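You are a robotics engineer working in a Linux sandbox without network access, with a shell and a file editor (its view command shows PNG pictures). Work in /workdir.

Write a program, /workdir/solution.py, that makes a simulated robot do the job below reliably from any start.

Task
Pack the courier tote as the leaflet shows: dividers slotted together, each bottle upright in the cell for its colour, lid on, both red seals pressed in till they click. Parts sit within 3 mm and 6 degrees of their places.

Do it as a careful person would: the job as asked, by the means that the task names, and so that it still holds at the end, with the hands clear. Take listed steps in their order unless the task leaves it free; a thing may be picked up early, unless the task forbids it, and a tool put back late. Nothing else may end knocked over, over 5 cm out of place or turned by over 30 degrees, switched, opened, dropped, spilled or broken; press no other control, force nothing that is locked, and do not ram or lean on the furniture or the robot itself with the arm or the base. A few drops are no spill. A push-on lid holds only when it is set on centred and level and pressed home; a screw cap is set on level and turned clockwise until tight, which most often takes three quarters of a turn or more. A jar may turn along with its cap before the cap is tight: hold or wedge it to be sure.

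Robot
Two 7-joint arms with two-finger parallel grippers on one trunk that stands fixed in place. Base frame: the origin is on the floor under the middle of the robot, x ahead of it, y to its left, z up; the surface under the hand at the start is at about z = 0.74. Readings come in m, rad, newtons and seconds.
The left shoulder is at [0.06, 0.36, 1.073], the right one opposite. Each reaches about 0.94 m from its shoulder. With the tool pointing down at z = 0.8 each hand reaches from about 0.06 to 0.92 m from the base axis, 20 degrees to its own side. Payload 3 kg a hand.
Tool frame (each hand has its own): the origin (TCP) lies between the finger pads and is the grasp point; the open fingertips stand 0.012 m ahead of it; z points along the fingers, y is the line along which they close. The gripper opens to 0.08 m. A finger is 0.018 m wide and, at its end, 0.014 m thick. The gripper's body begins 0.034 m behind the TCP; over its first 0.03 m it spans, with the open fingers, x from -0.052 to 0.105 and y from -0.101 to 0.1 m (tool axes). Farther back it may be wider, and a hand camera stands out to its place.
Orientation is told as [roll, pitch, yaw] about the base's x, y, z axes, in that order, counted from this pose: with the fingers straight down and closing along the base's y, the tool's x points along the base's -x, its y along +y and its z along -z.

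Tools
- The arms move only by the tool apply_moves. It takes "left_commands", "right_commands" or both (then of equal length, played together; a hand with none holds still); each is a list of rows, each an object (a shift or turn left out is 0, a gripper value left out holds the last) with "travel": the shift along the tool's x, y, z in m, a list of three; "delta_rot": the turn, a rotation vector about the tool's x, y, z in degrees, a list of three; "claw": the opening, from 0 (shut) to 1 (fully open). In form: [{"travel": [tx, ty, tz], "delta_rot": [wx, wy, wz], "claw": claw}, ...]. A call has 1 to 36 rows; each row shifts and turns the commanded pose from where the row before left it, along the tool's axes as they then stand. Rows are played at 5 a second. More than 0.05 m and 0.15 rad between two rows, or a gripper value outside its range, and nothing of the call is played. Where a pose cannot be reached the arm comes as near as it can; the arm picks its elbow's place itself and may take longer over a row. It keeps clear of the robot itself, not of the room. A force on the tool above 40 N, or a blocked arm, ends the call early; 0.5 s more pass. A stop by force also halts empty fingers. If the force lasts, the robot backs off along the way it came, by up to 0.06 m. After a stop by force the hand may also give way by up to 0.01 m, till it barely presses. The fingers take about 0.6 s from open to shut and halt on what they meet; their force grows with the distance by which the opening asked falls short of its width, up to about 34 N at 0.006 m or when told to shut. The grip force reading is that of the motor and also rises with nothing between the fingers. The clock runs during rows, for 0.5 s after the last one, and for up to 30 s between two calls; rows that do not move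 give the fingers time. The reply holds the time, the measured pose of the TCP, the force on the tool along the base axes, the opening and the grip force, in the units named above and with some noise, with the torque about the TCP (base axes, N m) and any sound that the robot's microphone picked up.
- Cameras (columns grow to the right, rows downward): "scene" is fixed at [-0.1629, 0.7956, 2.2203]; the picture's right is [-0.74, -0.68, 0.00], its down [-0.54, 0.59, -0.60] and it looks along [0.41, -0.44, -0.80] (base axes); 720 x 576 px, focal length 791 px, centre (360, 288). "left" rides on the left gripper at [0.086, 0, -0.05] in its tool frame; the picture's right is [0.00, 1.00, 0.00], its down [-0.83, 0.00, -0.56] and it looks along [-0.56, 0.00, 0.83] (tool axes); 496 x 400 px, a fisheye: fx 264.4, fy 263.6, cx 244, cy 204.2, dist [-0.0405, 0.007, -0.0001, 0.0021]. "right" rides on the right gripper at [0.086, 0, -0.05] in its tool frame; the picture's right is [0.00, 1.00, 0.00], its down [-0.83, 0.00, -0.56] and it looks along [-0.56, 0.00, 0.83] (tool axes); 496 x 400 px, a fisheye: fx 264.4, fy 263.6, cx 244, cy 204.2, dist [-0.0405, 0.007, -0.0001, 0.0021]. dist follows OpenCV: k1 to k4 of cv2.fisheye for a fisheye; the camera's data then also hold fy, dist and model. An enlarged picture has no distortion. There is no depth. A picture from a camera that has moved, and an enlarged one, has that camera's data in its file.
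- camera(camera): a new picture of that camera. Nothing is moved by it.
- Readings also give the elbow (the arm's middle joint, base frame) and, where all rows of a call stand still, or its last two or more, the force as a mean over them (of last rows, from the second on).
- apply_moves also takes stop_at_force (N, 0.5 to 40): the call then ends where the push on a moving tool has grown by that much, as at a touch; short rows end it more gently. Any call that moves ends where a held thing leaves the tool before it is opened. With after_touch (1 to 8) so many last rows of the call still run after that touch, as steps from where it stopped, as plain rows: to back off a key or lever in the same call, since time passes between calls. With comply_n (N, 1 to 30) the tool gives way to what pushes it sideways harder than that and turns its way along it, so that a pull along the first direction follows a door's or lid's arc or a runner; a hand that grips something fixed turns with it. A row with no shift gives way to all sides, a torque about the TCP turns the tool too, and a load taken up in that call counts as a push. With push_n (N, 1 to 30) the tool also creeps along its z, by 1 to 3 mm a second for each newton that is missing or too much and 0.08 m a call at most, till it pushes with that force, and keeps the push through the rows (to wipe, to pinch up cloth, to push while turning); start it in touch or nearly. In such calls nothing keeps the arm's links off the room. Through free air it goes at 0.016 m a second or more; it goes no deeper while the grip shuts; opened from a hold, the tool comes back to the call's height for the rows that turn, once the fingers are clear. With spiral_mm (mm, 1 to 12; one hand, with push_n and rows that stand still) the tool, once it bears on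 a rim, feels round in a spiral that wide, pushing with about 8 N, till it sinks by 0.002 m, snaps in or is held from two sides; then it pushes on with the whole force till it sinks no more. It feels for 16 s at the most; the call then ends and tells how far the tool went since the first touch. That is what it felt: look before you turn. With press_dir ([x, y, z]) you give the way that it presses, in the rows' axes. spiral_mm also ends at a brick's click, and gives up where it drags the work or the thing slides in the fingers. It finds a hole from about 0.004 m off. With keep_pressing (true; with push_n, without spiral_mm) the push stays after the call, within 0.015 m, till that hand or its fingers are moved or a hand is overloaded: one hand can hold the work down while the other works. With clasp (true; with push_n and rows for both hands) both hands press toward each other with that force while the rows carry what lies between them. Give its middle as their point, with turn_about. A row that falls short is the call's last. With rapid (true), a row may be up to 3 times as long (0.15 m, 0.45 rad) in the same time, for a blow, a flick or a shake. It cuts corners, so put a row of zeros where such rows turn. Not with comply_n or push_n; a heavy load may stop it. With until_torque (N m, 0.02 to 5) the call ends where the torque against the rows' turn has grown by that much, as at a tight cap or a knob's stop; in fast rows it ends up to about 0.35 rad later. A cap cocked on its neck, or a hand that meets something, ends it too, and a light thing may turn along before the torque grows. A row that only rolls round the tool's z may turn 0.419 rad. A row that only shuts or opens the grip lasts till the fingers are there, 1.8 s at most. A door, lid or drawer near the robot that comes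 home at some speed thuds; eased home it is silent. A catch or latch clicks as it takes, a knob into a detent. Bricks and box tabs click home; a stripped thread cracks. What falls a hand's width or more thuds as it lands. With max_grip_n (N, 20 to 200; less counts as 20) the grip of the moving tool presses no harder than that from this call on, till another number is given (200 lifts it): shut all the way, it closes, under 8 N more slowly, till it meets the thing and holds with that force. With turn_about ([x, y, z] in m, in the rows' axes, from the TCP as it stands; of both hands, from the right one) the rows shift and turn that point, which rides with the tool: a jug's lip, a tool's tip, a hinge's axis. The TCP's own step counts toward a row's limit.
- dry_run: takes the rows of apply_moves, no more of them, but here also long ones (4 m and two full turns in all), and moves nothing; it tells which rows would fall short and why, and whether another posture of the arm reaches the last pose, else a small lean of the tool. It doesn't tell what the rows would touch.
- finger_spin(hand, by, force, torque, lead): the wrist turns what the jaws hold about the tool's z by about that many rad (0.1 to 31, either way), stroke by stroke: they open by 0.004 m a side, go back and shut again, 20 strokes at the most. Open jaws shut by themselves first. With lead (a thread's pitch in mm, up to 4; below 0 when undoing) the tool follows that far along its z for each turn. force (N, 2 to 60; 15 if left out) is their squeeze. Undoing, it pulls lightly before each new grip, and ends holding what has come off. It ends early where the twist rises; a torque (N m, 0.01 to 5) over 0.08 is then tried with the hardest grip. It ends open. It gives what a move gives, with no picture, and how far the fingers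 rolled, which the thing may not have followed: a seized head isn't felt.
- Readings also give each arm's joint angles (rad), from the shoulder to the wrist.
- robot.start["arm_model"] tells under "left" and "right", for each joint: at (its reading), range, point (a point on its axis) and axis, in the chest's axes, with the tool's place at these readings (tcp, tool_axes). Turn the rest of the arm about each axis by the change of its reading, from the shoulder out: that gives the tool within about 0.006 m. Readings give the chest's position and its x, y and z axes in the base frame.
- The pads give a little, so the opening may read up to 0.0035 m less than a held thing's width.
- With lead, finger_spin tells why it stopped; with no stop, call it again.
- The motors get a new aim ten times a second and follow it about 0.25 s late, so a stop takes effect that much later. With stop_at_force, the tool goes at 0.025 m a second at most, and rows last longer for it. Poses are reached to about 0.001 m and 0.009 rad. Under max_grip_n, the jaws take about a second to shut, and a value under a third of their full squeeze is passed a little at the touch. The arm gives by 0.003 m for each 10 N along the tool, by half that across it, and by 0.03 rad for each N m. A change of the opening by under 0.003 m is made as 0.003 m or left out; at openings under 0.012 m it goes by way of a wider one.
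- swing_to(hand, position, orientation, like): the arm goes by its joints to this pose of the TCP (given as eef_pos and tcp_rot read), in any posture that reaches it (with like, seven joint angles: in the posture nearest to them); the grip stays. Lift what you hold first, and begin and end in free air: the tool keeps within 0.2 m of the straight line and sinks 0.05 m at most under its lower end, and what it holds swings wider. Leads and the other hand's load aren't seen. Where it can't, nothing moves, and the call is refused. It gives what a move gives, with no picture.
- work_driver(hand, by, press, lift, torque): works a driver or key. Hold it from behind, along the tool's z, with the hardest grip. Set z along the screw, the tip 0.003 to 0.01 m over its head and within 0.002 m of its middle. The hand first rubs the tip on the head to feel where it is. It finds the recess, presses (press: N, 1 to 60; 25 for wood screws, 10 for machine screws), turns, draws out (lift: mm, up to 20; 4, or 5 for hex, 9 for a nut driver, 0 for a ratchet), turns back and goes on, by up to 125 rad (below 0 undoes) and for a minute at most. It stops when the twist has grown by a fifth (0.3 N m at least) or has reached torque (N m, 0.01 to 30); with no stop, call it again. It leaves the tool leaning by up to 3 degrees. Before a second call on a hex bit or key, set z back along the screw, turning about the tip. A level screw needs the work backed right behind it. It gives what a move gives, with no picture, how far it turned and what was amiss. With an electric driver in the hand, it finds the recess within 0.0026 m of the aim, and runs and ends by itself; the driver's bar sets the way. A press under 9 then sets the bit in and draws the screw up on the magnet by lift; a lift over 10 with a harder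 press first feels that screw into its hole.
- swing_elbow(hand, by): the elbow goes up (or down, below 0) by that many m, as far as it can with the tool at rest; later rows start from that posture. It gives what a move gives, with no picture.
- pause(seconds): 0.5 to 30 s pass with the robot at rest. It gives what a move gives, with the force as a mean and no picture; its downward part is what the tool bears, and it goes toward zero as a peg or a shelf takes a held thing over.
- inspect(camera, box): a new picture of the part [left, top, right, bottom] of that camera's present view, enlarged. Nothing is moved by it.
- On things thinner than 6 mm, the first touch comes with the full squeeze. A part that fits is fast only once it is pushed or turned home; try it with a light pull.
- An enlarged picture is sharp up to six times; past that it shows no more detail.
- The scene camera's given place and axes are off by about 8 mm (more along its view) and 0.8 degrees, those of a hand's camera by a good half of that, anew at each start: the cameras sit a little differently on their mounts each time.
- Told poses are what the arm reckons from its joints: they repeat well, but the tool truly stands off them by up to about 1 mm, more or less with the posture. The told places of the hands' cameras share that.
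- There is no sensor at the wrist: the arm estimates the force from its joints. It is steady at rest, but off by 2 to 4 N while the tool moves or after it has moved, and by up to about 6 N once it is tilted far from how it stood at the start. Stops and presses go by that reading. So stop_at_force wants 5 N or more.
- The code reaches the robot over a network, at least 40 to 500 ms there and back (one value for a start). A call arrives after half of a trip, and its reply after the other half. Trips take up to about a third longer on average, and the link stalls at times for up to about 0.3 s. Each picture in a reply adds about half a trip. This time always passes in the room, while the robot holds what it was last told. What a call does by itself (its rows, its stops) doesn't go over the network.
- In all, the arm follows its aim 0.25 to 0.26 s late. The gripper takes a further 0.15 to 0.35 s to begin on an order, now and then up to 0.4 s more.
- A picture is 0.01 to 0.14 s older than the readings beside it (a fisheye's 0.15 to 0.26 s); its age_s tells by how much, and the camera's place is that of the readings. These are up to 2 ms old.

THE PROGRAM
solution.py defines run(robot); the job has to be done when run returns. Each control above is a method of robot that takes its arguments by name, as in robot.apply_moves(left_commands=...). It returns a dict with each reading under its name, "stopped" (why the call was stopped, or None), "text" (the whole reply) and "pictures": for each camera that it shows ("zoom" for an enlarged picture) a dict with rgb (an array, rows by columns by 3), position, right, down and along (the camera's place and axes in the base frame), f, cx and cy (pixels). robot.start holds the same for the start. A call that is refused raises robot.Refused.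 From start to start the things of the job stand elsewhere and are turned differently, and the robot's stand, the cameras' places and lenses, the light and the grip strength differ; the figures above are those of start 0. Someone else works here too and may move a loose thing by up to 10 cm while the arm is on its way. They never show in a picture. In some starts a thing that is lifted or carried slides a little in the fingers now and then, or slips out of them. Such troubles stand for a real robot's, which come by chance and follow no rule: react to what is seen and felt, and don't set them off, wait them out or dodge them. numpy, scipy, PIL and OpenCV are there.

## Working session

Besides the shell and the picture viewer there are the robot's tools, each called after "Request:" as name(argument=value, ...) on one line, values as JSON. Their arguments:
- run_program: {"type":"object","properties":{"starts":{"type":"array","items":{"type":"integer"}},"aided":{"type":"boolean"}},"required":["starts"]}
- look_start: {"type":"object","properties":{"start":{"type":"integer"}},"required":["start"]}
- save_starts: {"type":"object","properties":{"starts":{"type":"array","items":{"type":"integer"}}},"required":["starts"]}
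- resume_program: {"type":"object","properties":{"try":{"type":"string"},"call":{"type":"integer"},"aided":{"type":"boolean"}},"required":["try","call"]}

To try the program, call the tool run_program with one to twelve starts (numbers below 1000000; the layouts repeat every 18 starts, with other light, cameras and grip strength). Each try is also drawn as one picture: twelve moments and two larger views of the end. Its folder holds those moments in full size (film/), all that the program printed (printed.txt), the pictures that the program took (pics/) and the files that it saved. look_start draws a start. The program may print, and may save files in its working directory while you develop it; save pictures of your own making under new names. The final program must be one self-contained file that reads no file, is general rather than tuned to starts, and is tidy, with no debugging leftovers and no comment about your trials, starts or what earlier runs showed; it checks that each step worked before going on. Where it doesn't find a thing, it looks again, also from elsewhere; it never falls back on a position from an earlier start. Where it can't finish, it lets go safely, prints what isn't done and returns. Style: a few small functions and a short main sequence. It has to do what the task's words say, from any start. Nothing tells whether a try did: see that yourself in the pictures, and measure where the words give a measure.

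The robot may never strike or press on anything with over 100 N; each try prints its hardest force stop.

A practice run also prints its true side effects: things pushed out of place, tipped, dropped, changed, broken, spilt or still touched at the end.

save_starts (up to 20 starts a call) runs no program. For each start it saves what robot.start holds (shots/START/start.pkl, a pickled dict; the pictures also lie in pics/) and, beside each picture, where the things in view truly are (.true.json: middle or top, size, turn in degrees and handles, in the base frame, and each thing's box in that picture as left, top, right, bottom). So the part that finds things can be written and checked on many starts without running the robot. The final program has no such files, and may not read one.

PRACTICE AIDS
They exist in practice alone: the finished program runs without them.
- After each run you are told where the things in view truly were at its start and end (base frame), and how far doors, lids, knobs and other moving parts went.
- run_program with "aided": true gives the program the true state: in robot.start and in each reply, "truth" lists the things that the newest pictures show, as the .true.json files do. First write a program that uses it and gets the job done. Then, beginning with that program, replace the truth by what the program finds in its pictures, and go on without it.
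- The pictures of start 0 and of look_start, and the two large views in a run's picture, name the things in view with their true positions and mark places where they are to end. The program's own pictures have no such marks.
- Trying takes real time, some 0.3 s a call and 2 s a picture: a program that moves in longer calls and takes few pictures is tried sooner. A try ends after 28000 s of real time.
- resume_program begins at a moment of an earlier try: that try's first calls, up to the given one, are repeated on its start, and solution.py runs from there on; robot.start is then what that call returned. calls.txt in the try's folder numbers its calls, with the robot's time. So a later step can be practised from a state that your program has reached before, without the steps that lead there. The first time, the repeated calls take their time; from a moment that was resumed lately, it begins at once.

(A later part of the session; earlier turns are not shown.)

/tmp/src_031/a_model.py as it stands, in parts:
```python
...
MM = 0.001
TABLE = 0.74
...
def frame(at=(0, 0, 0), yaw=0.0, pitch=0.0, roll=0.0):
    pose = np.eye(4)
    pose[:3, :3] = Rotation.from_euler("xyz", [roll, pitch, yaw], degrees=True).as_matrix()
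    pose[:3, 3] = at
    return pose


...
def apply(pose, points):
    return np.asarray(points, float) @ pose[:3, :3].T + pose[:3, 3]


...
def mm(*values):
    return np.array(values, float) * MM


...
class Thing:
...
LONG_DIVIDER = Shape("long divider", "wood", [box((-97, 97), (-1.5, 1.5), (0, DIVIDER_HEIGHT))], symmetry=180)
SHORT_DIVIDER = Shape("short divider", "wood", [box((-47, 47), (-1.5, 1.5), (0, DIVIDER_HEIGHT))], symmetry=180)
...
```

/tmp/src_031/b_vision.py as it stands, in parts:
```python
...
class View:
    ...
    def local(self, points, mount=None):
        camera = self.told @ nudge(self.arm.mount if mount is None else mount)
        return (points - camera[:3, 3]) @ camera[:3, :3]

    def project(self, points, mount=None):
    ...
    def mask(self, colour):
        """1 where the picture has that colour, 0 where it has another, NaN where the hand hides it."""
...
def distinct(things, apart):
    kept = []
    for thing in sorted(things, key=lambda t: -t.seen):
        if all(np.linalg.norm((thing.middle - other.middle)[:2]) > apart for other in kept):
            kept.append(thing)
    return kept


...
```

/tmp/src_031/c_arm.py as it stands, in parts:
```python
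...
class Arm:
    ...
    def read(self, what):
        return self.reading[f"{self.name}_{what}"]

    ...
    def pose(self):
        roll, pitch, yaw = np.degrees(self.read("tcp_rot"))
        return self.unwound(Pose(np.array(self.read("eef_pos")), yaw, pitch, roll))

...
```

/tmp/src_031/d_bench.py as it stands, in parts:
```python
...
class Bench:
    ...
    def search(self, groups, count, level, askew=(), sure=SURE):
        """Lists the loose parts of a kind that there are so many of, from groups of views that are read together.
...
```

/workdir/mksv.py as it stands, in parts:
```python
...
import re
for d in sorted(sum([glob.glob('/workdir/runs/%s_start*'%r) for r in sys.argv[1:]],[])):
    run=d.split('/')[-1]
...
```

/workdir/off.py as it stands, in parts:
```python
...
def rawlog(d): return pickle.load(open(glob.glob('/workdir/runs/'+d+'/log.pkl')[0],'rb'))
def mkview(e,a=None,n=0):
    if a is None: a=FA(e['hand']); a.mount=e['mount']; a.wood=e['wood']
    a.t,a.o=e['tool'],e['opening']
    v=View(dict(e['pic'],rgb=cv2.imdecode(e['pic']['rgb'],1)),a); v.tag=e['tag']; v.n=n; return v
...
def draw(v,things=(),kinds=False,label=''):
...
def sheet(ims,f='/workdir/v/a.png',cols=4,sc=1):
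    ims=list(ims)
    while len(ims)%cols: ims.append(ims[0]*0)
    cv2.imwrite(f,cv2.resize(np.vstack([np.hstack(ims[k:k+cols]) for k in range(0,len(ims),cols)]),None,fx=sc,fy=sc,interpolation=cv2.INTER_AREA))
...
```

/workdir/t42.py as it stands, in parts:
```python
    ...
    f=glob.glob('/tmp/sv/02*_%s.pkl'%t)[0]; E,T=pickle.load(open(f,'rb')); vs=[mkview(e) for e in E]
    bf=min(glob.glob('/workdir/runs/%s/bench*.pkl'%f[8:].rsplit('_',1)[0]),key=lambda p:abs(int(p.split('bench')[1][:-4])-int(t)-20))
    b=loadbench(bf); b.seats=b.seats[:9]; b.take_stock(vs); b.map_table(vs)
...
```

```bash
cd /workdir; for s in 0 1 2 3 4 5 6 7 8 9 13 16; do echo "== $s"; grep -E "#####|LOST|NOTE" runs/032_start$s/trace.txt | sed "s/'name': //; s/'size': \[[^]]*\], //; s/, 'box.*//" | cut -c1-170; done
python3 - <<'E'
from off import *
ims=[]
for s in (0,1,2,3,4,5,6,7,8,9,13,16):
    L=rawlog('032_start%d'%s); seen=set()
    for n,e in enumerate(L):
        if e['tag'].startswith('close') and e['tag'] not in seen:
            seen.add(e['tag']); ims.append(draw(mkview(L[n+1] if 'dist' not in L[n+1]['pic'] else e,n=n),label='s%d %s'%(s,e['tag'])))
print(len(ims)); ims=[cv2.resize(i,(496,496)) for i in ims]
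sheet(ims,cols=5,sc=0.7)
E
```

```text
== 0
 117.5 ##### drop 66 row 6 10
 174.1 LOST [0.504 0.057 0.77 ] {'long divider', 'centre': [0.484, 0.063, 0.793], 'yaw': -54.0, 'tilt': 90, 'foot_top_z': [0.744, 0.842]}
 216.7 ##### drop 22 row 2 12
 265.6 LOST [0.588 0.167 0.77 ] {'short divider', 'centre': [0.66, 0.233, 0.758], 'yaw': -123.0, 'tilt': 99, 'foot_top_z': [0.74, 0.777]}
 306.1 ##### drop -22 row 1 4
 353.7 LOST [0.611 0.357 0.77 ] {'short divider', 'centre': [0.591, 0.359, 0.779], 'yaw': -91.0, 'tilt': 50, 'foot_top_z': [0.758, 0.799]}
 407.7 NOTE the fingers missed the short divider
== 1
 148.8 ##### drop 22 row 1 10
 197.6 LOST [0.591 0.033 0.77 ] {'short divider', 'centre': [0.575, 0.108, 0.741], 'yaw': -138.0, 'tilt': 90, 'foot_top_z': [0.74, 0.743]}
 235.3 ##### drop -22 row 0 11
 283.0 LOST [0.54  0.139 0.77 ] {'short divider', 'centre': [0.498, 0.245, 0.775], 'yaw': -105.0, 'tilt': 0, 'foot_top_z': [0.745, 0.805]}
 324.6 ##### drop -66 row 1 4
 362.8 LOST [0.455 0.261 0.77 ] {'short divider', 'centre': [0.425, 0.265, 0.756], 'yaw': -105.0, 'tilt': 120, 'foot_top_z': [0.74, 0.772]}
== 2
 272.0 ##### drop -66 row 13 16
 321.3 LOST [0.688 0.128 0.77 ] {'short divider', 'centre': [0.693, 0.13, 0.852], 'yaw': -3.0, 'tilt': 14, 'foot_top_z': [0.813, 0.892]}
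== 3
 246.7 ##### drop -66 row 4 11
 290.6 LOST [0.695 0.119 0.77 ] {'short divider', 'centre': [0.703, 0.173, 0.77], 'yaw': -21.0, 'tilt': 9, 'foot_top_z': [0.74, 0.8]}
== 4
 208.8 ##### drop -22 row 1 4
 254.6 LOST [0.654 0.246 0.77 ] {'short divider', 'centre': [0.632, 0.247, 0.779], 'yaw': -90.0, 'tilt': 50, 'foot_top_z': [0.758, 0.799]}
 294.7 NOTE the fingers missed the short divider
== 5
 269.3 ##### drop -66 row 2 9
 316.7 LOST [0.551 0.225 0.77 ] {'short divider', 'centre': [0.584, 0.329, 0.741], 'yaw': -94.0, 'tilt': 90, 'foot_top_z': [0.74, 0.743]}
== 6
 240.7 ##### drop -66 row 10 14
 285.0 LOST [0.571 0.089 0.77 ] {'short divider', 'centre': [0.568, 0.105, 0.851], 'yaw': -8.0, 'tilt': 16, 'foot_top_z': [0.809, 0.892]}
== 7
 254.5 ##### drop -66 row 0 4
 298.6 LOST [0.544 0.273 0.77 ] {'short divider', 'centre': [0.512, 0.272, 0.756], 'yaw': -89.0, 'tilt': 120, 'foot_top_z': [0.74, 0.772]}
== 8
 200.8 ##### drop -22 row 4 12
 252.0 LOST [ 0.529 -0.014  0.77 ] {'short divider', 'centre': [0.537, 0.02, 0.77], 'yaw': -104.0, 'tilt': 0, 'foot_top_z': [0.74, 0.8]}
 288.3 ##### drop -66 row 2 4
 331.4 LOST [0.566 0.31  0.77 ] {'short divider', 'centre': [0.603, 0.31, 0.761], 'yaw': -94.0, 'tilt': 90, 'foot_top_z': [0.76, 0.763]}
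== 9
 157.7 ##### drop 22 row 1 11
 202.0 LOST [0.581 0.148 0.77 ] {'short divider', 'centre': [0.544, 0.264, 0.79], 'yaw': -58.0, 'tilt': 38, 'foot_top_z': [0.76, 0.82]}
 242.9 NOTE the fingers missed the short divider
== 13
 145.2 ##### drop 22 row 0 4
 185.8 LOST [0.595 0.361 0.77 ] {'short divider', 'centre': [0.574, 0.364, 0.779], 'yaw': -96.0, 'tilt': 50, 'foot_top_z': [0.758, 0.799]}
 217.2 NOTE the fingers missed the short divider
== 16
 153.6 ##### drop 22 row 1 11
 197.7 LOST [0.633 0.242 0.77 ] {'short divider', 'centre': [0.631, 0.274, 0.761], 'yaw': -7.0, 'tilt': 47, 'foot_top_z': [0.74, 0.783]}
 233.5 ##### drop -22 row 1 4
 276.0 LOST [0.627 0.408 0.77 ] {'short divider', 'centre': [0.605, 0.403, 0.779], 'yaw': -79.0, 'tilt': 50, 'foot_top_z': [0.758, 0.799]}
 314.0 NOTE the fingers missed the short divider
18
```

View /workdir/v/a.png

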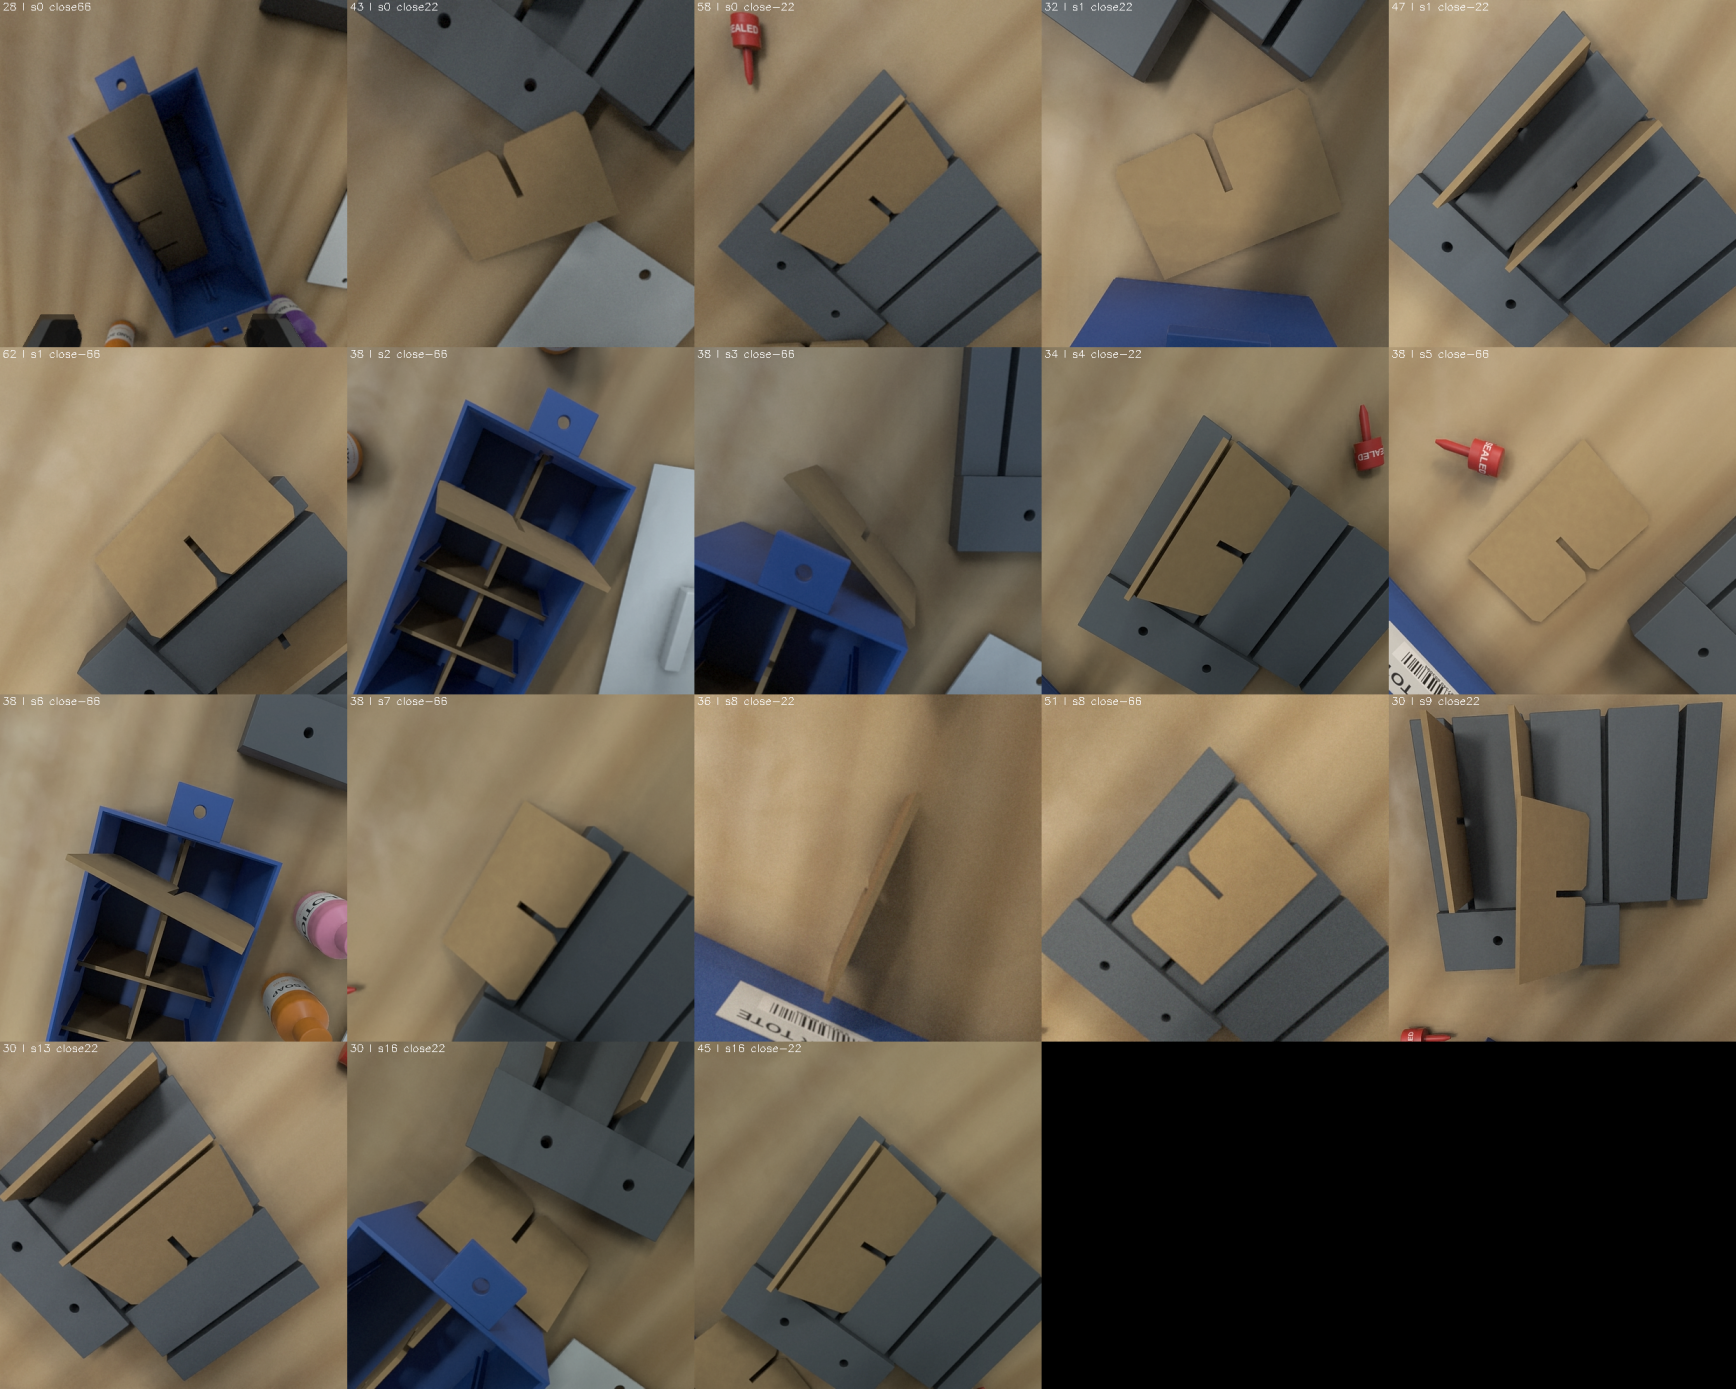

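```bash
cd /workdir && cat > dv.py <<'E'
from off import *
import re,ast
def cases(run='032'):
    out=[]
    for d in sorted(glob.glob('runs/%s_start*'%run),key=lambda s:int(s.split('start')[1])):
        s=int(d.split('start')[1]); L=rawlog(d[5:]); T=open(d+'/trace.txt').read().split('\n')
        slots=[int(l.split()[3]) for l in T if '##### drop' in l]; lost=[l for l in T if ' LOST ' in l]
        B=sorted(glob.glob(d+'/bench*.pkl'),key=lambda f:int(re.search(r'bench(\d+)',f)[1]))
        for slot,l,b in zip(slots,lost,B):
            at=np.array(re.search(r'\[(.*?)\]',l)[1].split(),float); t=ast.literal_eval(l[l.index('{'):])
            g=lambda tag:[(e,n) for n,e in enumerate(L) if e['tag']==tag+str(slot) and (('dist' in e['pic'])==(tag=='wide'))]
            out.append(dict(s=s,slot=slot,at=at,truth=t,near=g('near'),close=g('close'),wide=g('wide'),bench=b))
    return out
def V(l): return [mkview(e,n=n) for e,n in l]
E
cat > src/plate.py <<'E'
def edge_maps(view):
    """For each of 12 directions, how clearly an edge with wood beside it runs through each pixel."""
    level = np.log(view.lens["rgb"].astype(np.float32) + 25)
    wood = cv2.dilate(np.nan_to_num(view.mask("wood")), np.ones((7, 7))) * (1 - view.hidden)
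    u, v = np.meshgrid(*[np.arange(-14, 15.0)] * 2)
    maps = []
    for angle in np.arange(12) * np.pi / 12:
        along, across = u * np.cos(angle) + v * np.sin(angle), v * np.cos(angle) - u * np.sin(angle)
        kernel = np.exp(-along ** 2 / 72) * across * (np.exp(-across ** 2 / 3) - np.exp(-across ** 2 / 12) / 8)
        maps.append(np.linalg.norm(cv2.filter2D(level, -1, 2 * kernel / np.abs(kernel).sum()), axis=2))
    maps = np.array(maps)
    faint = (FAINT * np.median(maps)) ** 2 + (0.7 * maximum_filter(maps, (12, 5, 5))) ** 2
    return np.clip(maps ** 2 / faint - 0.5, 0, 1) * wood
FAINT=2.5
E
cat > t46.py <<'E'
from dv import *
from scipy.ndimage import maximum_filter
exec(open('src/plate.py').read())
C=cases(); ims=[]
for k in (1,3,6,7,9,12):
    for v in V(C[k]['near'])[:2]:
        t=time.time(); m=edge_maps(v); print(v.level.shape,round(v.lens['f']),time.time()-t)
        ims+=[draw(v),cv2.copyMakeBorder(np.dstack([np.uint8(m.max(0)*255)]*3),0,496-m.shape[1],0,0,0)]
sheet([cv2.resize(i,(496,496)) for i in ims],cols=6,sc=0.65)
E
python3 t46.py
```

```text
(496, 496) 377 0.5941586494445801
(496, 496) 405 0.5668072700500488
(496, 496) 412 0.5317106246948242
(496, 496) 382 0.5464963912963867
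(496, 496) 380 0.5487468242645264
(496, 496) 400 0.5145699977874756
(496, 496) 380 0.5792365074157715
(496, 496) 396 0.5893657207489014
(496, 496) 375 0.533327579498291
(496, 496) 417 0.532487154006958
(496, 496) 445 0.6318726539611816
(496, 496) 386 0.5450103282928467
```

View /workdir/v/a.png

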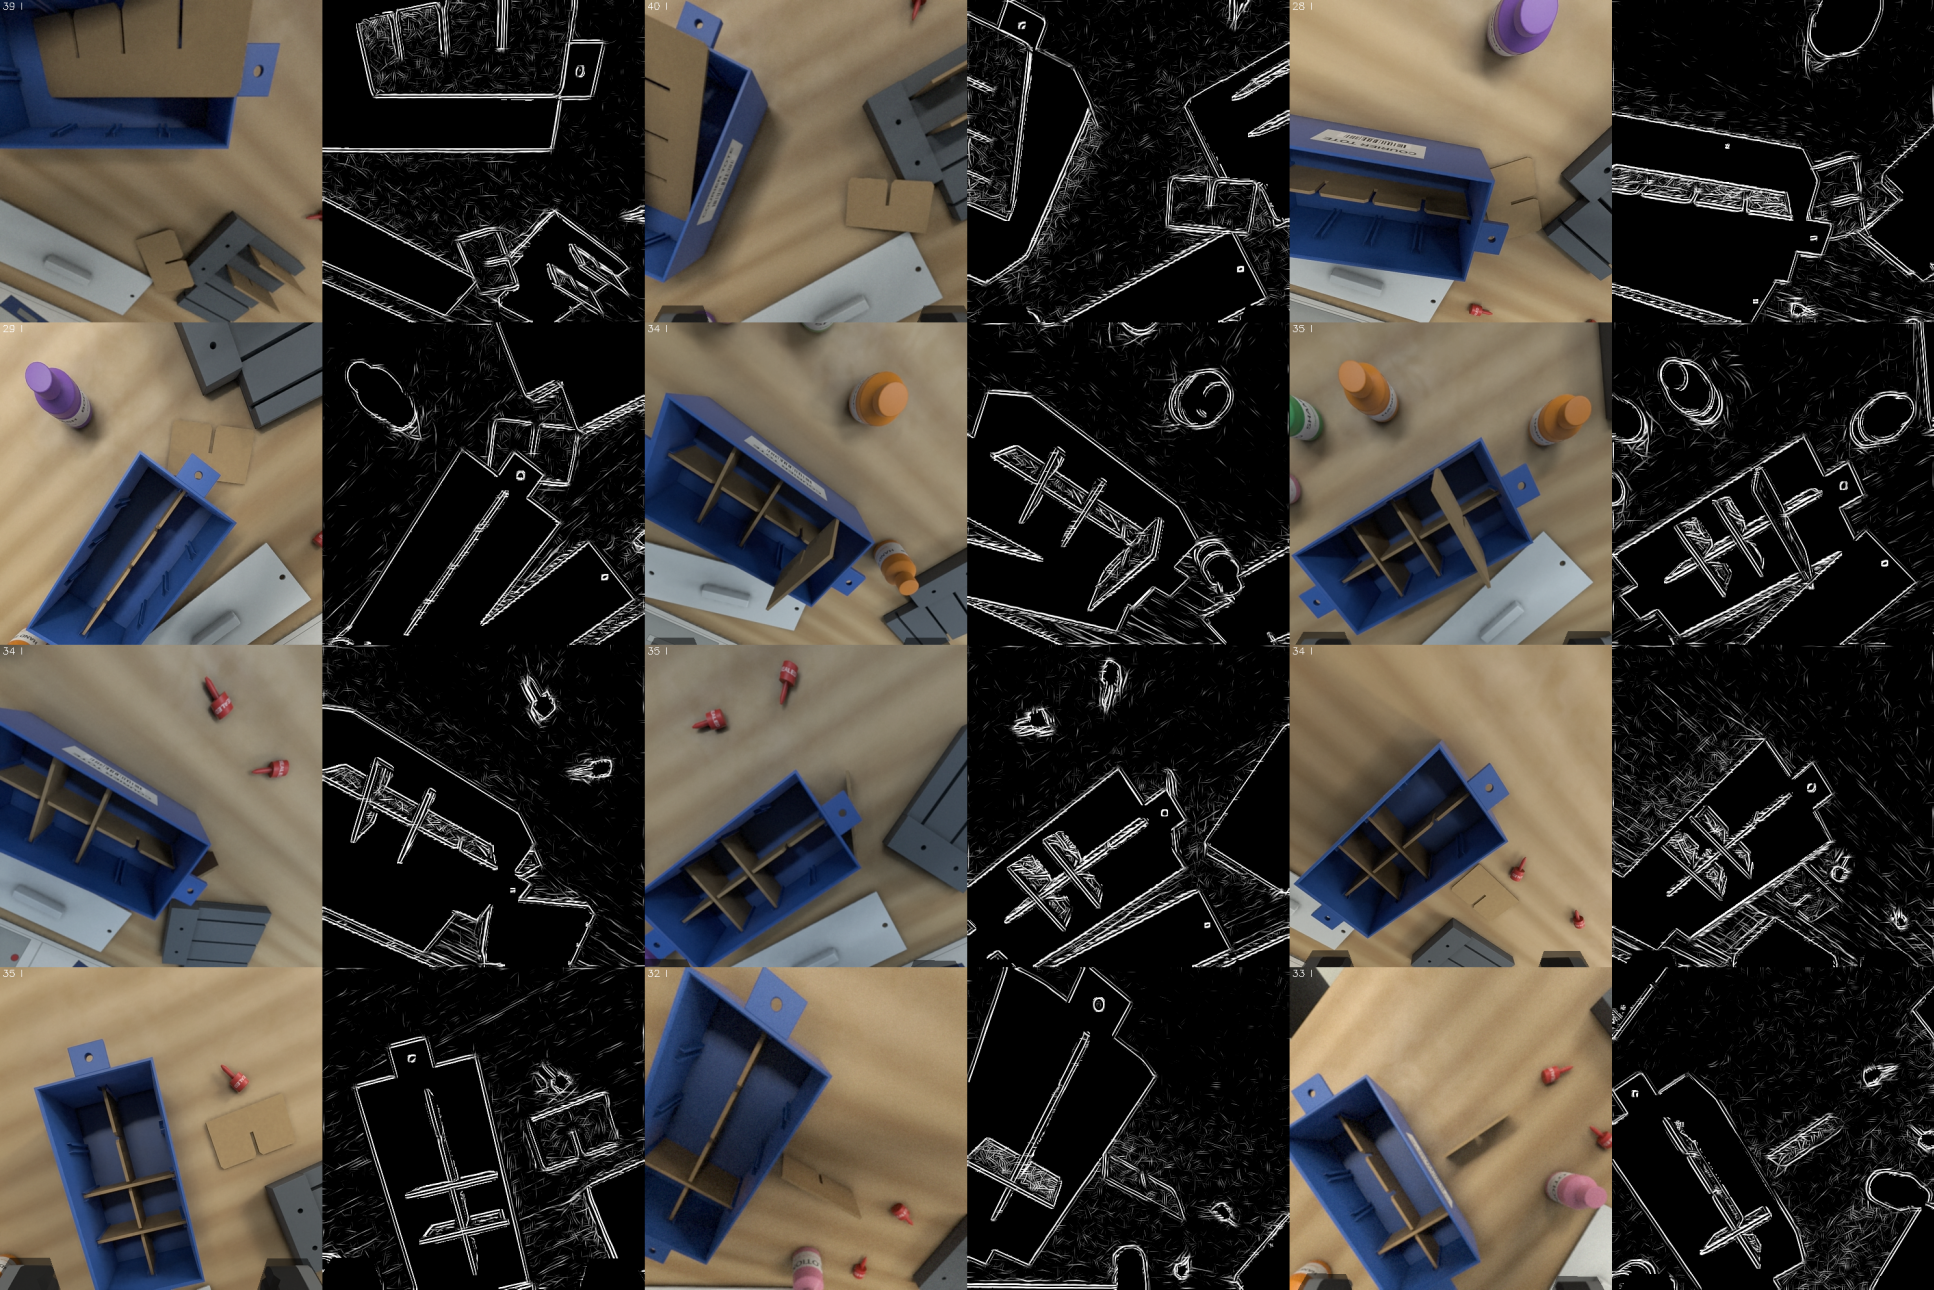

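```bash
cd /workdir && cat > src/plate.py <<'E'
def edge_maps(view):
    """For each of 12 directions, how clearly an edge with wood beside it runs through each pixel."""
    u, v = np.meshgrid(*[np.arange(-14, 15.0)] * 2)
    maps = []
    for angle in np.arange(12) * np.pi / 12:
        along, across = u * np.cos(angle) + v * np.sin(angle), v * np.cos(angle) - u * np.sin(angle)
        kernel = across * np.exp(-along ** 2 / 72 - across ** 2 / 3)
        step = np.linalg.norm(cv2.filter2D(np.float32(view.lens["rgb"]), -1, kernel), axis=2)
        maps.append(cv2.morphologyEx(step, cv2.MORPH_TOPHAT, np.ones((7, 7))))
    maps = np.array(maps)
    sharp = maps > 0.75 * cv2.dilate(maps.max(0), np.ones((3, 3)))
    wood = cv2.dilate(np.nan_to_num(view.mask("wood")), np.ones((5, 5)))
    return np.clip(maps / np.median(maps) / FAINT - 1, 0, 1) * sharp * wood
FAINT=3.5


def widened(maps, pixels):
    """Edge maps that also reward a near miss, in place or in direction."""
    maps = np.maximum(maps, 0.7 * np.maximum(np.roll(maps, 1, 0), np.roll(maps, -1, 0)))
    size = np.ones((int(pixels) | 1,) * 2)
    return np.array([np.pad(cv2.GaussianBlur(cv2.dilate(layer, size), (0, 0), pixels / 2)[1:-1, 1:-1], 1) for layer in maps])


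def lines_of(shape):
    half = shape.pieces[0][:, 0].max() / MM
    corners = mm((-half, 0, 0), (half, 0, 0), (half, 0, 60), (-half, 0, 60))
    slots = [mm((0, 0, 0), (0, 0, 30))] if half < 50 else [mm((x, 0, 30), (x, 0, 60)) for x in (-50, 0, 50)]
    return np.array([corners[[k, k - 1]] for k in range(4)] + slots)


def support(poses, lines, views, maps, count=5):
    """For each pose of a divider, how well its lines fall on edges in the views that show it best."""
    ends = np.einsum("nij,lej->nlei", poses[:, :3, :3], lines) + poses[:, None, None, :3, 3]
    scores = []
    for view, edges in zip(views, maps):
        first, last = np.moveaxis(view.project(ends), 2, 0)
        run = last - first
        way = np.int32(np.round(np.arctan2(run[..., 1], run[..., 0]) * 12 / np.pi)) % 12
        pixels = np.int32(first[:, :, None] + run[:, :, None] * ((np.arange(count) + 0.5) / count)[:, None] + 0.5)
        u, v = np.moveaxis(np.clip(pixels, 0, np.array(edges.shape[:0:-1]) - 1), -1, 0)
        length = np.linalg.norm(run, axis=2)
        scores.append((edges[way[..., None], v, u].mean(2) * length / (length + 15)).mean(1))
    return np.sort(scores, axis=0)[-3:].mean(0)


def shaken(poses, random, size):
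    """Those poses, each shifted and turned a little by chance, and raised if it reaches into the table."""
    change = np.tile(np.eye(4), (len(poses), 1, 1))
    scale = size * random.uniform(0.1, 1, (len(poses), 1))
    change[:, :3, :3] = Rotation.from_rotvec(random.normal(size=(len(poses), 3)) * scale * [35, 20, 20]).as_matrix()
    change[:, :3, 3] = random.normal(size=(len(poses), 3)) * scale
    return poses @ change


def find_divider(shape, views, around, reach, N=400000):
    random, lines = np.random.default_rng(0), lines_of(shape) - mm(0, 0, 30)
    maps = [edge_maps(view) for view in views]
    poses = np.tile(np.eye(4), (N, 1, 1))
    angles = random.uniform(-180, 180, (N, 3))
    angles[:, 1] = random.normal(0, 20, N) * (random.random(N) < 0.6) + 90 * (random.random(N) < 0.1)
    angles[::5, 0] = 90 * random.integers(0, 4, len(angles[::5]))
    poses[:, :3, :3] = Rotation.from_euler("xyz", angles, degrees=True).as_matrix()
    poses[:, :2, 3] = around[:2] + random.uniform(-reach, reach, (N, 2))
    poses[:, 2, 3] = TABLE + np.abs(poses[:, 2, :3]) @ lines[0, 0].__abs__() + MM * random.choice([1, 1, 1, 10, 20, 20, 40, 60, 70, 80, 98], N)
    for blur, keep in ((9, 6000), (5, 2000), (2.5, 400), (1.2, 60)):
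        wide = [widened(edges, blur * MM * view.lens["f"] / np.linalg.norm(view.local(around))) for view, edges in zip(views, maps)]
        scores = np.concatenate([support(part, lines, views, wide) for part in np.array_split(poses, 1 + len(poses) // 20000)])
        order = np.argsort(-scores)[:keep]
        poses, scores = poses[order], scores[order]
        for k in range(30 if keep > 500 else 200):
            tries = shaken(poses, random, blur * MM)
            if k % 10 == 9: tries = tries @ frame(roll=180)
            rated = support(tries, lines, views, wide) * (tries[:, 2, 3] - np.abs(tries[:, 2, :3]) @ np.abs(lines[0, 0]) > TABLE - MM)
            poses[rated > scores], scores = tries[rated > scores], np.maximum(rated, scores)
        yield [Thing(shape, pose @ frame(mm(0, 0, -30)), score) for pose, score in zip(poses, scores)]
E
cat > t47.py <<'E'
from dv import *
exec(open('src/plate.py').read())
C=cases(); ims=[]; which=sys.argv[1]
def dl(v,ts):
    im=draw(v)
    for t,c in zip(ts,[(0,255,0),(0,0,255),(255,0,0)]):
        for l in lines_of(t.shape): cv2.line(im,*np.int32(v.project(apply(t.pose,l))*16),c,1,cv2.LINE_AA,4)
    return cv2.resize(im,(496,496))
for k in (map(int,sys.argv[2:]) if sys.argv[2:] else range(len(C))):
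    c=C[k]; vs=V(c[which]); T=c['truth']; shape=LONG_DIVIDER if 'long' in T['name'] else SHORT_DIVIDER; t0=time.time(); tc=np.array(T['centre']); rank=[]
    for ts in find_divider(shape,vs,c['at'] if which=='near' else tc+[0.01,-0.01,0],0.15 if which=='near' else 0.04,400000 if which=='near' else 40000):
        ts.sort(key=lambda t:-t.seen); mid=np.array([apply(t.pose,mm(0,0,30)) for t in ts]); ok=np.flatnonzero(np.linalg.norm(mid-tc,axis=1)<0.008); rank.append((len(ok),int(ok[0]) if len(ok) else -1))
    ts=distinct(ts,0.01)[:3]
    print(k,c['s'],T['tilt'],rank,'%.0fs'%(time.time()-t0),[(round(t.seen,2),np.round((t.middle-tc)*1000).astype(int).tolist(),round(np.degrees(np.arccos(t.pose[2,2])))) for t in ts],flush=True)
    ims+=[dl(v,ts) for v in vs[:2]]
sheet(ims,cols=6,sc=0.62,f='v/%s.png'%which)
E
(OMP_NUM_THREADS=1 python3 t47.py near > a.txt 2>&1 &) ; OMP_NUM_THREADS=1 python3 t47.py close; sleep 60; cat a.txt
```

```text
0 0 90 [(36, 0), (46, 0), (86, 0), (52, 0)] 6s [(np.float64(0.44), [2, -1, 1], 90), (np.float64(0.38), [-24, 34, 24], 93)]
1 0 99 [(218, 0), (315, 0), (337, 0), (60, 0)] 6s [(np.float64(0.65), [0, 0, 2], 98)]
2 0 50 [(106, 0), (173, 0), (226, 0), (60, 0)] 6s [(np.float64(0.69), [0, 0, 1], 50)]
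3 1 90 [(51, 0), (71, 0), (208, 0), (60, 0)] 6s [(np.float64(0.7), [0, 1, 3], 90)]
4 1 0 [(31, 223), (21, 20), (15, 0), (15, 0)] 5s [(np.float64(0.52), [0, 2, 5], 1), (np.float64(0.51), [-43, 13, 7], 5), (np.float64(0.49), [-3, 11, 20], 87)]
5 1 120 [(62, 0), (131, 0), (252, 0), (60, 0)] 5s [(np.float64(0.63), [-1, 1, 3], 118)]
6 2 14 [(29, 16), (27, 0), (20, 0), (9, 0)] 5s [(np.float64(0.54), [0, 3, 2], 14), (np.float64(0.48), [-10, -53, -56], 128), (np.float64(0.46), [25, -53, -48], 84)]
7 3 9 [(14, 1781), (5, 390), (2, 0), (1, 5)] 5s [(np.float64(0.48), [2, 1, 12], 8), (np.float64(0.41), [-16, 2, 36], 143), (np.float64(0.4), [8, 28, 26], 62)]
8 4 50 [(73, 0), (135, 0), (172, 0), (60, 0)] 5s [(np.float64(0.63), [1, 0, 2], 50)]
9 5 90 [(29, 4), (83, 0), (247, 0), (60, 0)] 5s [(np.float64(0.7), [1, 1, 4], 88)]
10 6 16 [(18, 198), (13, 4), (15, 0), (7, 0)] 5s [(np.float64(0.49), [0, 2, 0], 15), (np.float64(0.47), [10, -52, -6], 67), (np.float64(0.44), [-37, -10, -43], 106)]
11 7 120 [(44, 0), (97, 0), (186, 0), (60, 0)] 5s [(np.float64(0.66), [0, 0, 3], 119)]
12 8 0 [(162, 149), (75, 0), (39, 0), (36, 0)] 5s [(np.float64(0.46), [-1, 1, 0], 0), (np.float64(0.4), [12, 1, 12], 145), (np.float64(0.39), [3, 18, 37], 91)]
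13 8 90 [(194, 0), (336, 0), (328, 0), (60, 0)] 5s [(np.float64(0.66), [1, 1, 2], 89)]
14 9 38 [(40, 26), (45, 0), (48, 0), (43, 0)] 5s [(np.float64(0.56), [1, 0, 2], 38), (np.float64(0.42), [28, -39, 2], 141), (np.float64(0.39), [-32, 14, 21], 75)]
15 13 50 [(118, 0), (191, 0), (201, 0), (60, 0)] 5s [(np.float64(0.64), [0, 1, 2], 50)]
16 16 47 [(75, 1461), (50, 41), (29, 0), (25, 0)] 5s [(np.float64(0.49), [1, 3, 3], 50), (np.float64(0.45), [4, 13, 8], 22), (np.float64(0.41), [-14, 13, 29], 88)]
17 16 50 [(85, 0), (122, 0), (152, 0), (60, 0)] 5s [(np.float64(0.68), [1, 1, 2], 51)]
0 0 90 [(3, 29), (4, 0), (5, 0), (5, 0)] 13s [(np.float64(0.41), [1, -1, 1], 90), (np.float64(0.36), [-24, 33, 25], 91), (np.float64(0.33), [-125, 29, 24], 90)]
1 0 99 [(27, 1), (49, 0), (68, 0), (59, 0)] 10s [(np.float64(0.48), [0, 1, 1], 99), (np.float64(0.35), [8, -142, 32], 125)]
2 0 50 [(9, 5), (15, 1), (22, 0), (9, 0)] 11s [(np.float64(0.57), [0, -1, 1], 50), (np.float64(0.55), [69, -126, -21], 96)]
3 1 90 [(10, 0), (15, 0), (46, 0), (43, 0)] 10s [(np.float64(0.44), [0, 1, 3], 89), (np.float64(0.37), [-94, -189, 34], 91), (np.float64(0.36), [-56, -19, 75], 106)]
4 1 0 [(0, -1), (0, -1), (0, -1), (0, -1)] 10s [(np.float64(0.54), [78, -134, -27], 87)]
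5 1 120 [(33, 0), (67, 0), (95, 0), (60, 0)] 10s [(np.float64(0.54), [-1, 1, 0], 115)]
6 2 14 [(3, 561), (3, 0), (3, 1), (3, 9)] 10s [(np.float64(0.35), [-117, 54, -52], 92), (np.float64(0.34), [-35, -52, -50], 92), (np.float64(0.33), [-118, 82, -82], 175)]
7 3 9 [(2, 4290), (1, 931), (1, 2), (0, -1)] 10s [(np.float64(0.34), [-109, -76, 12], 92), (np.float64(0.33), [-87, -43, 80], 105), (np.float64(0.33), [-130, -35, 37], 54)]
8 4 50 [(14, 1), (19, 0), (24, 0), (20, 0)] 10s [(np.float64(0.46), [1, 0, 1], 130), (np.float64(0.4), [-22, -3, 38], 104), (np.float64(0.39), [-19, 53, 90], 96)]
9 5 90 [(9, 11), (14, 0), (73, 0), (26, 6)] 10s [(np.float64(0.48), [-30, 8, 49], 90), (np.float64(0.46), [-31, -10, 49], 90), (np.float64(0.44), [0, -1, 4], 94)]
10 6 16 [(0, -1), (0, -1), (0, -1), (0, -1)] 10s [(np.float64(0.37), [-64, 87, -50], 94), (np.float64(0.36), [-136, 17, -64], 90), (np.float64(0.36), [-44, 107, -62], 95)]
11 7 120 [(22, 1), (32, 0), (51, 0), (49, 0)] 9s [(np.float64(0.48), [1, 0, 2], 119), (np.float64(0.37), [-4, 53, 101], 90), (np.float64(0.36), [-10, 105, 35], 94)]
12 8 0 [(30, 381), (10, 0), (15, 0), (11, 0)] 10s [(np.float64(0.35), [2, 1, 0], 2), (np.float64(0.32), [-2, -17, 30], 90), (np.float64(0.32), [23, 3, 23], 86)]
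13 8 90 [(14, 0), (16, 0), (21, 0), (21, 0)] 9s [(np.float64(0.5), [1, 1, 2], 90), (np.float64(0.32), [22, 105, 24], 87), (np.float64(0.32), [3, 47, 1], 90)]
14 9 38 [(0, -1), (0, -1), (0, -1), (0, -1)] 10s [(np.float64(0.35), [28, -63, 9], 100), (np.float64(0.35), [124, -44, 28], 102), (np.float64(0.33), [-89, -200, -11], 91)]
```

View /workdir/v/close.png

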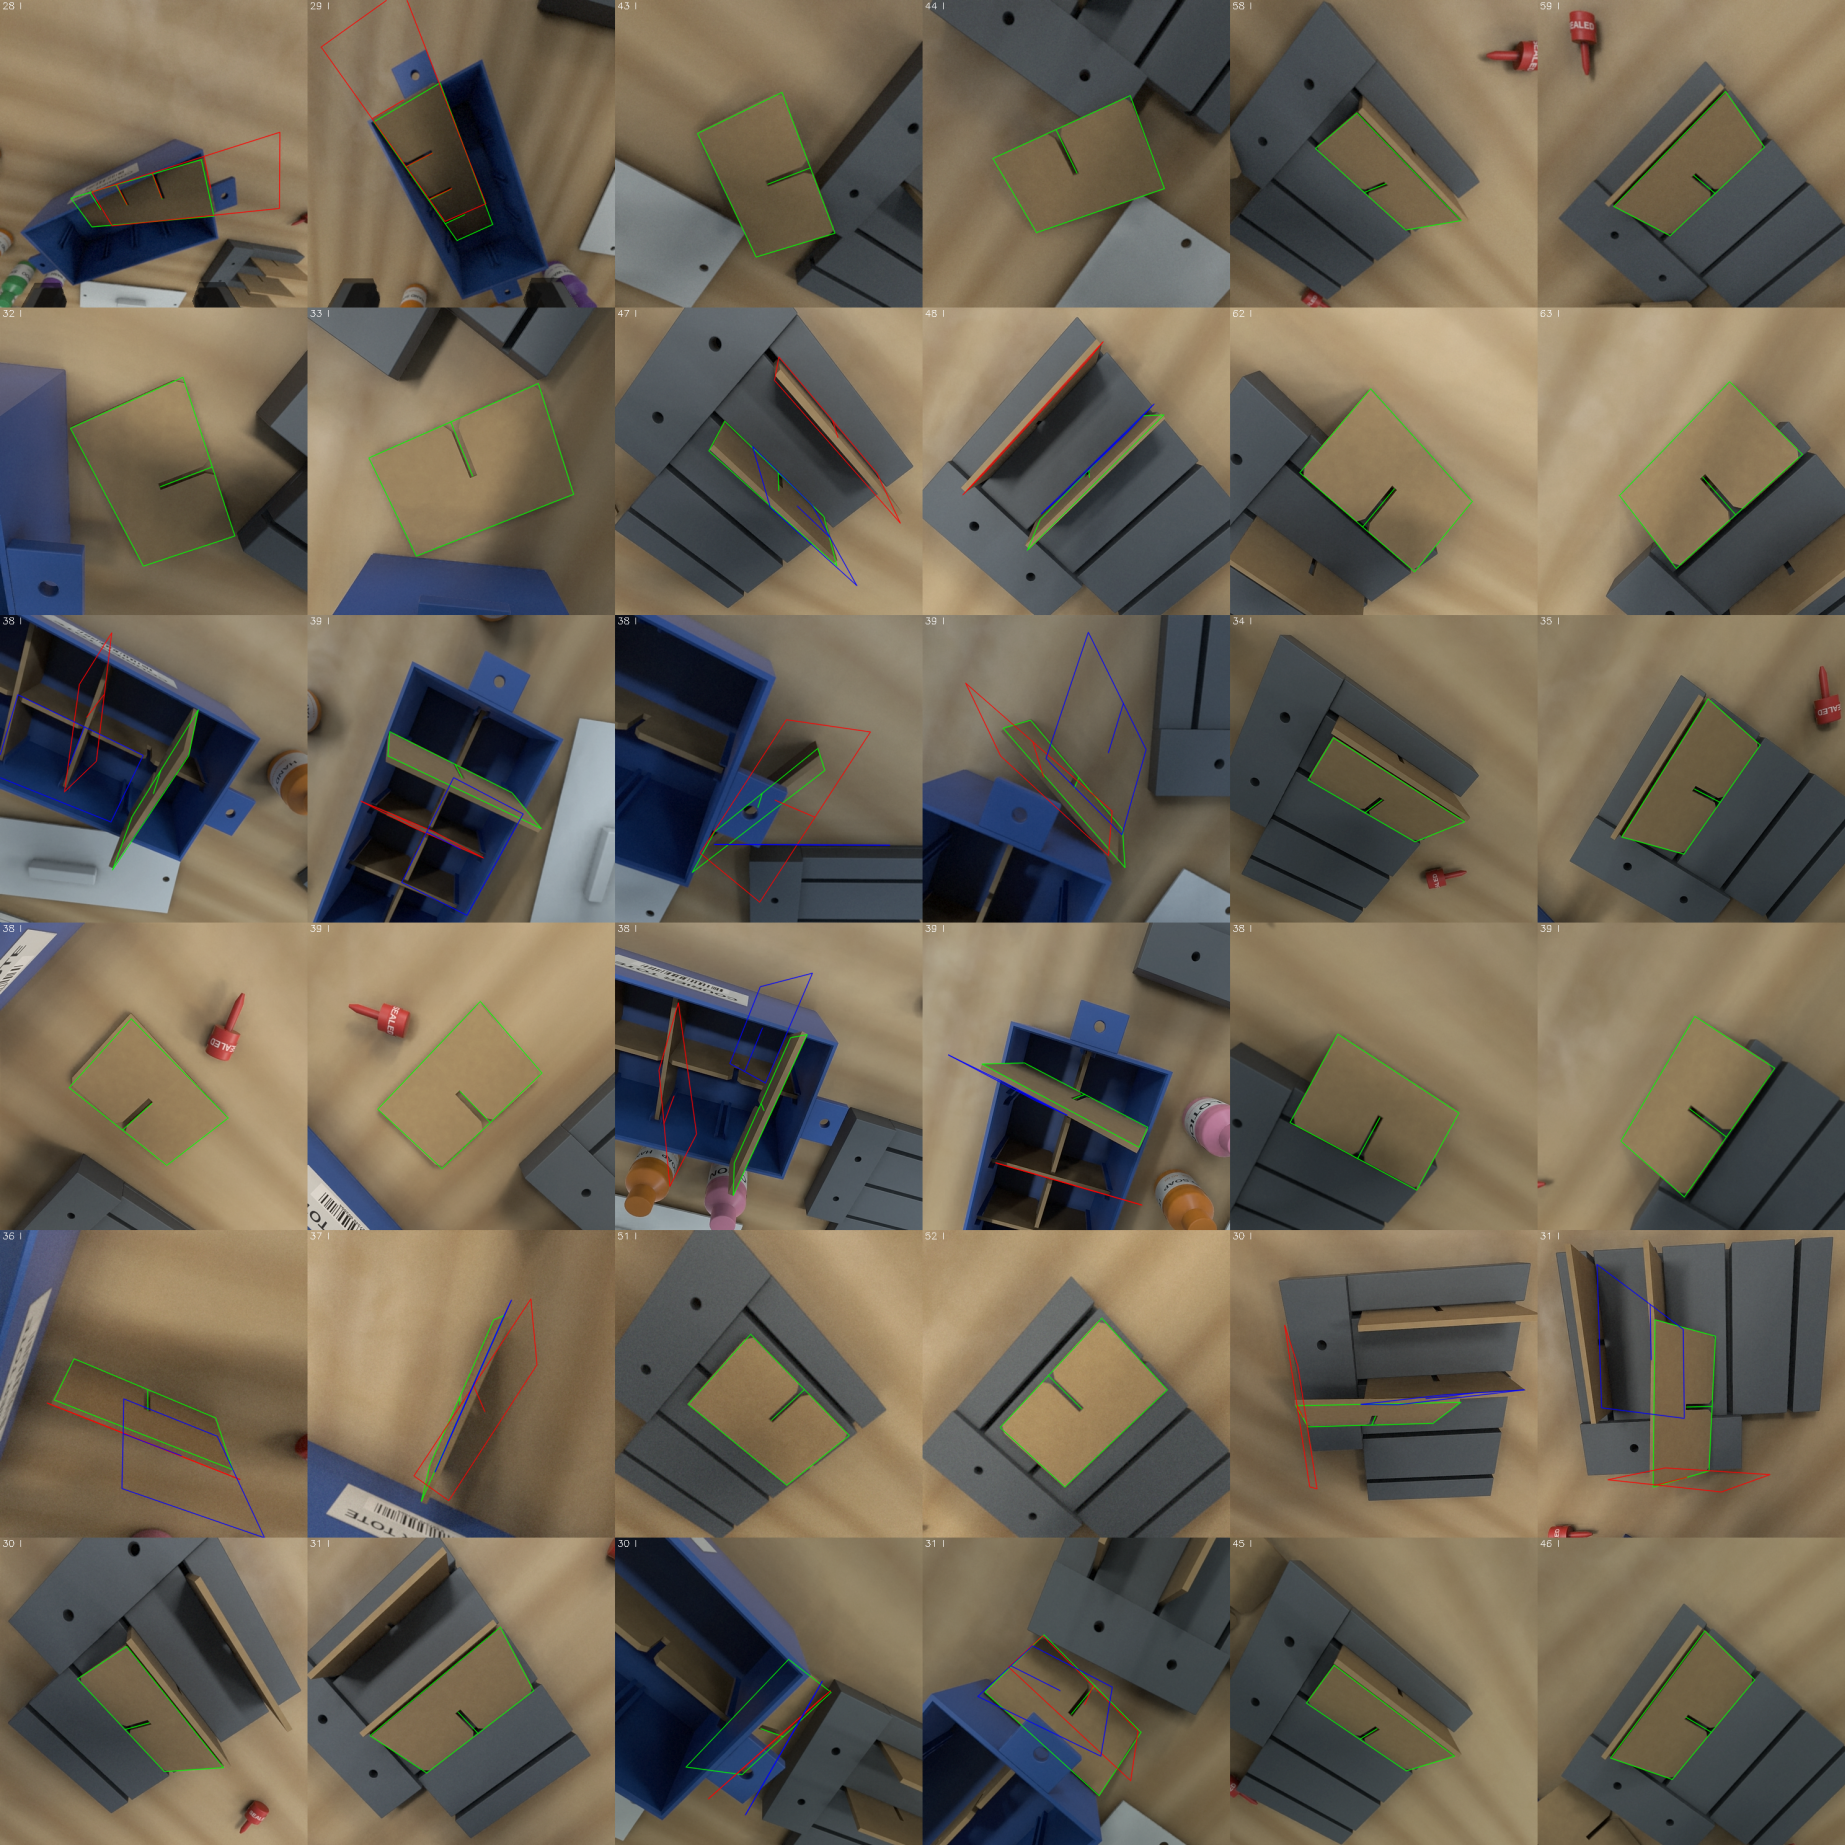

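```bash
cd /workdir && tail -3 a.txt
```

```text
12 8 0 [(30, 381), (10, 0), (15, 0), (11, 0)] 10s [(np.float64(0.35), [2, 1, 0], 2), (np.float64(0.32), [-2, -17, 30], 90), (np.float64(0.32), [23, 3, 23], 86)]
13 8 90 [(14, 0), (16, 0), (21, 0), (21, 0)] 9s [(np.float64(0.5), [1, 1, 2], 90), (np.float64(0.32), [22, 105, 24], 87), (np.float64(0.32), [3, 47, 1], 90)]
14 9 38 [(0, -1), (0, -1), (0, -1), (0, -1)] 10s [(np.float64(0.35), [28, -63, 9], 100), (np.float64(0.35), [124, -44, 28], 102), (np.float64(0.33), [-89, -200, -11], 91)]
```

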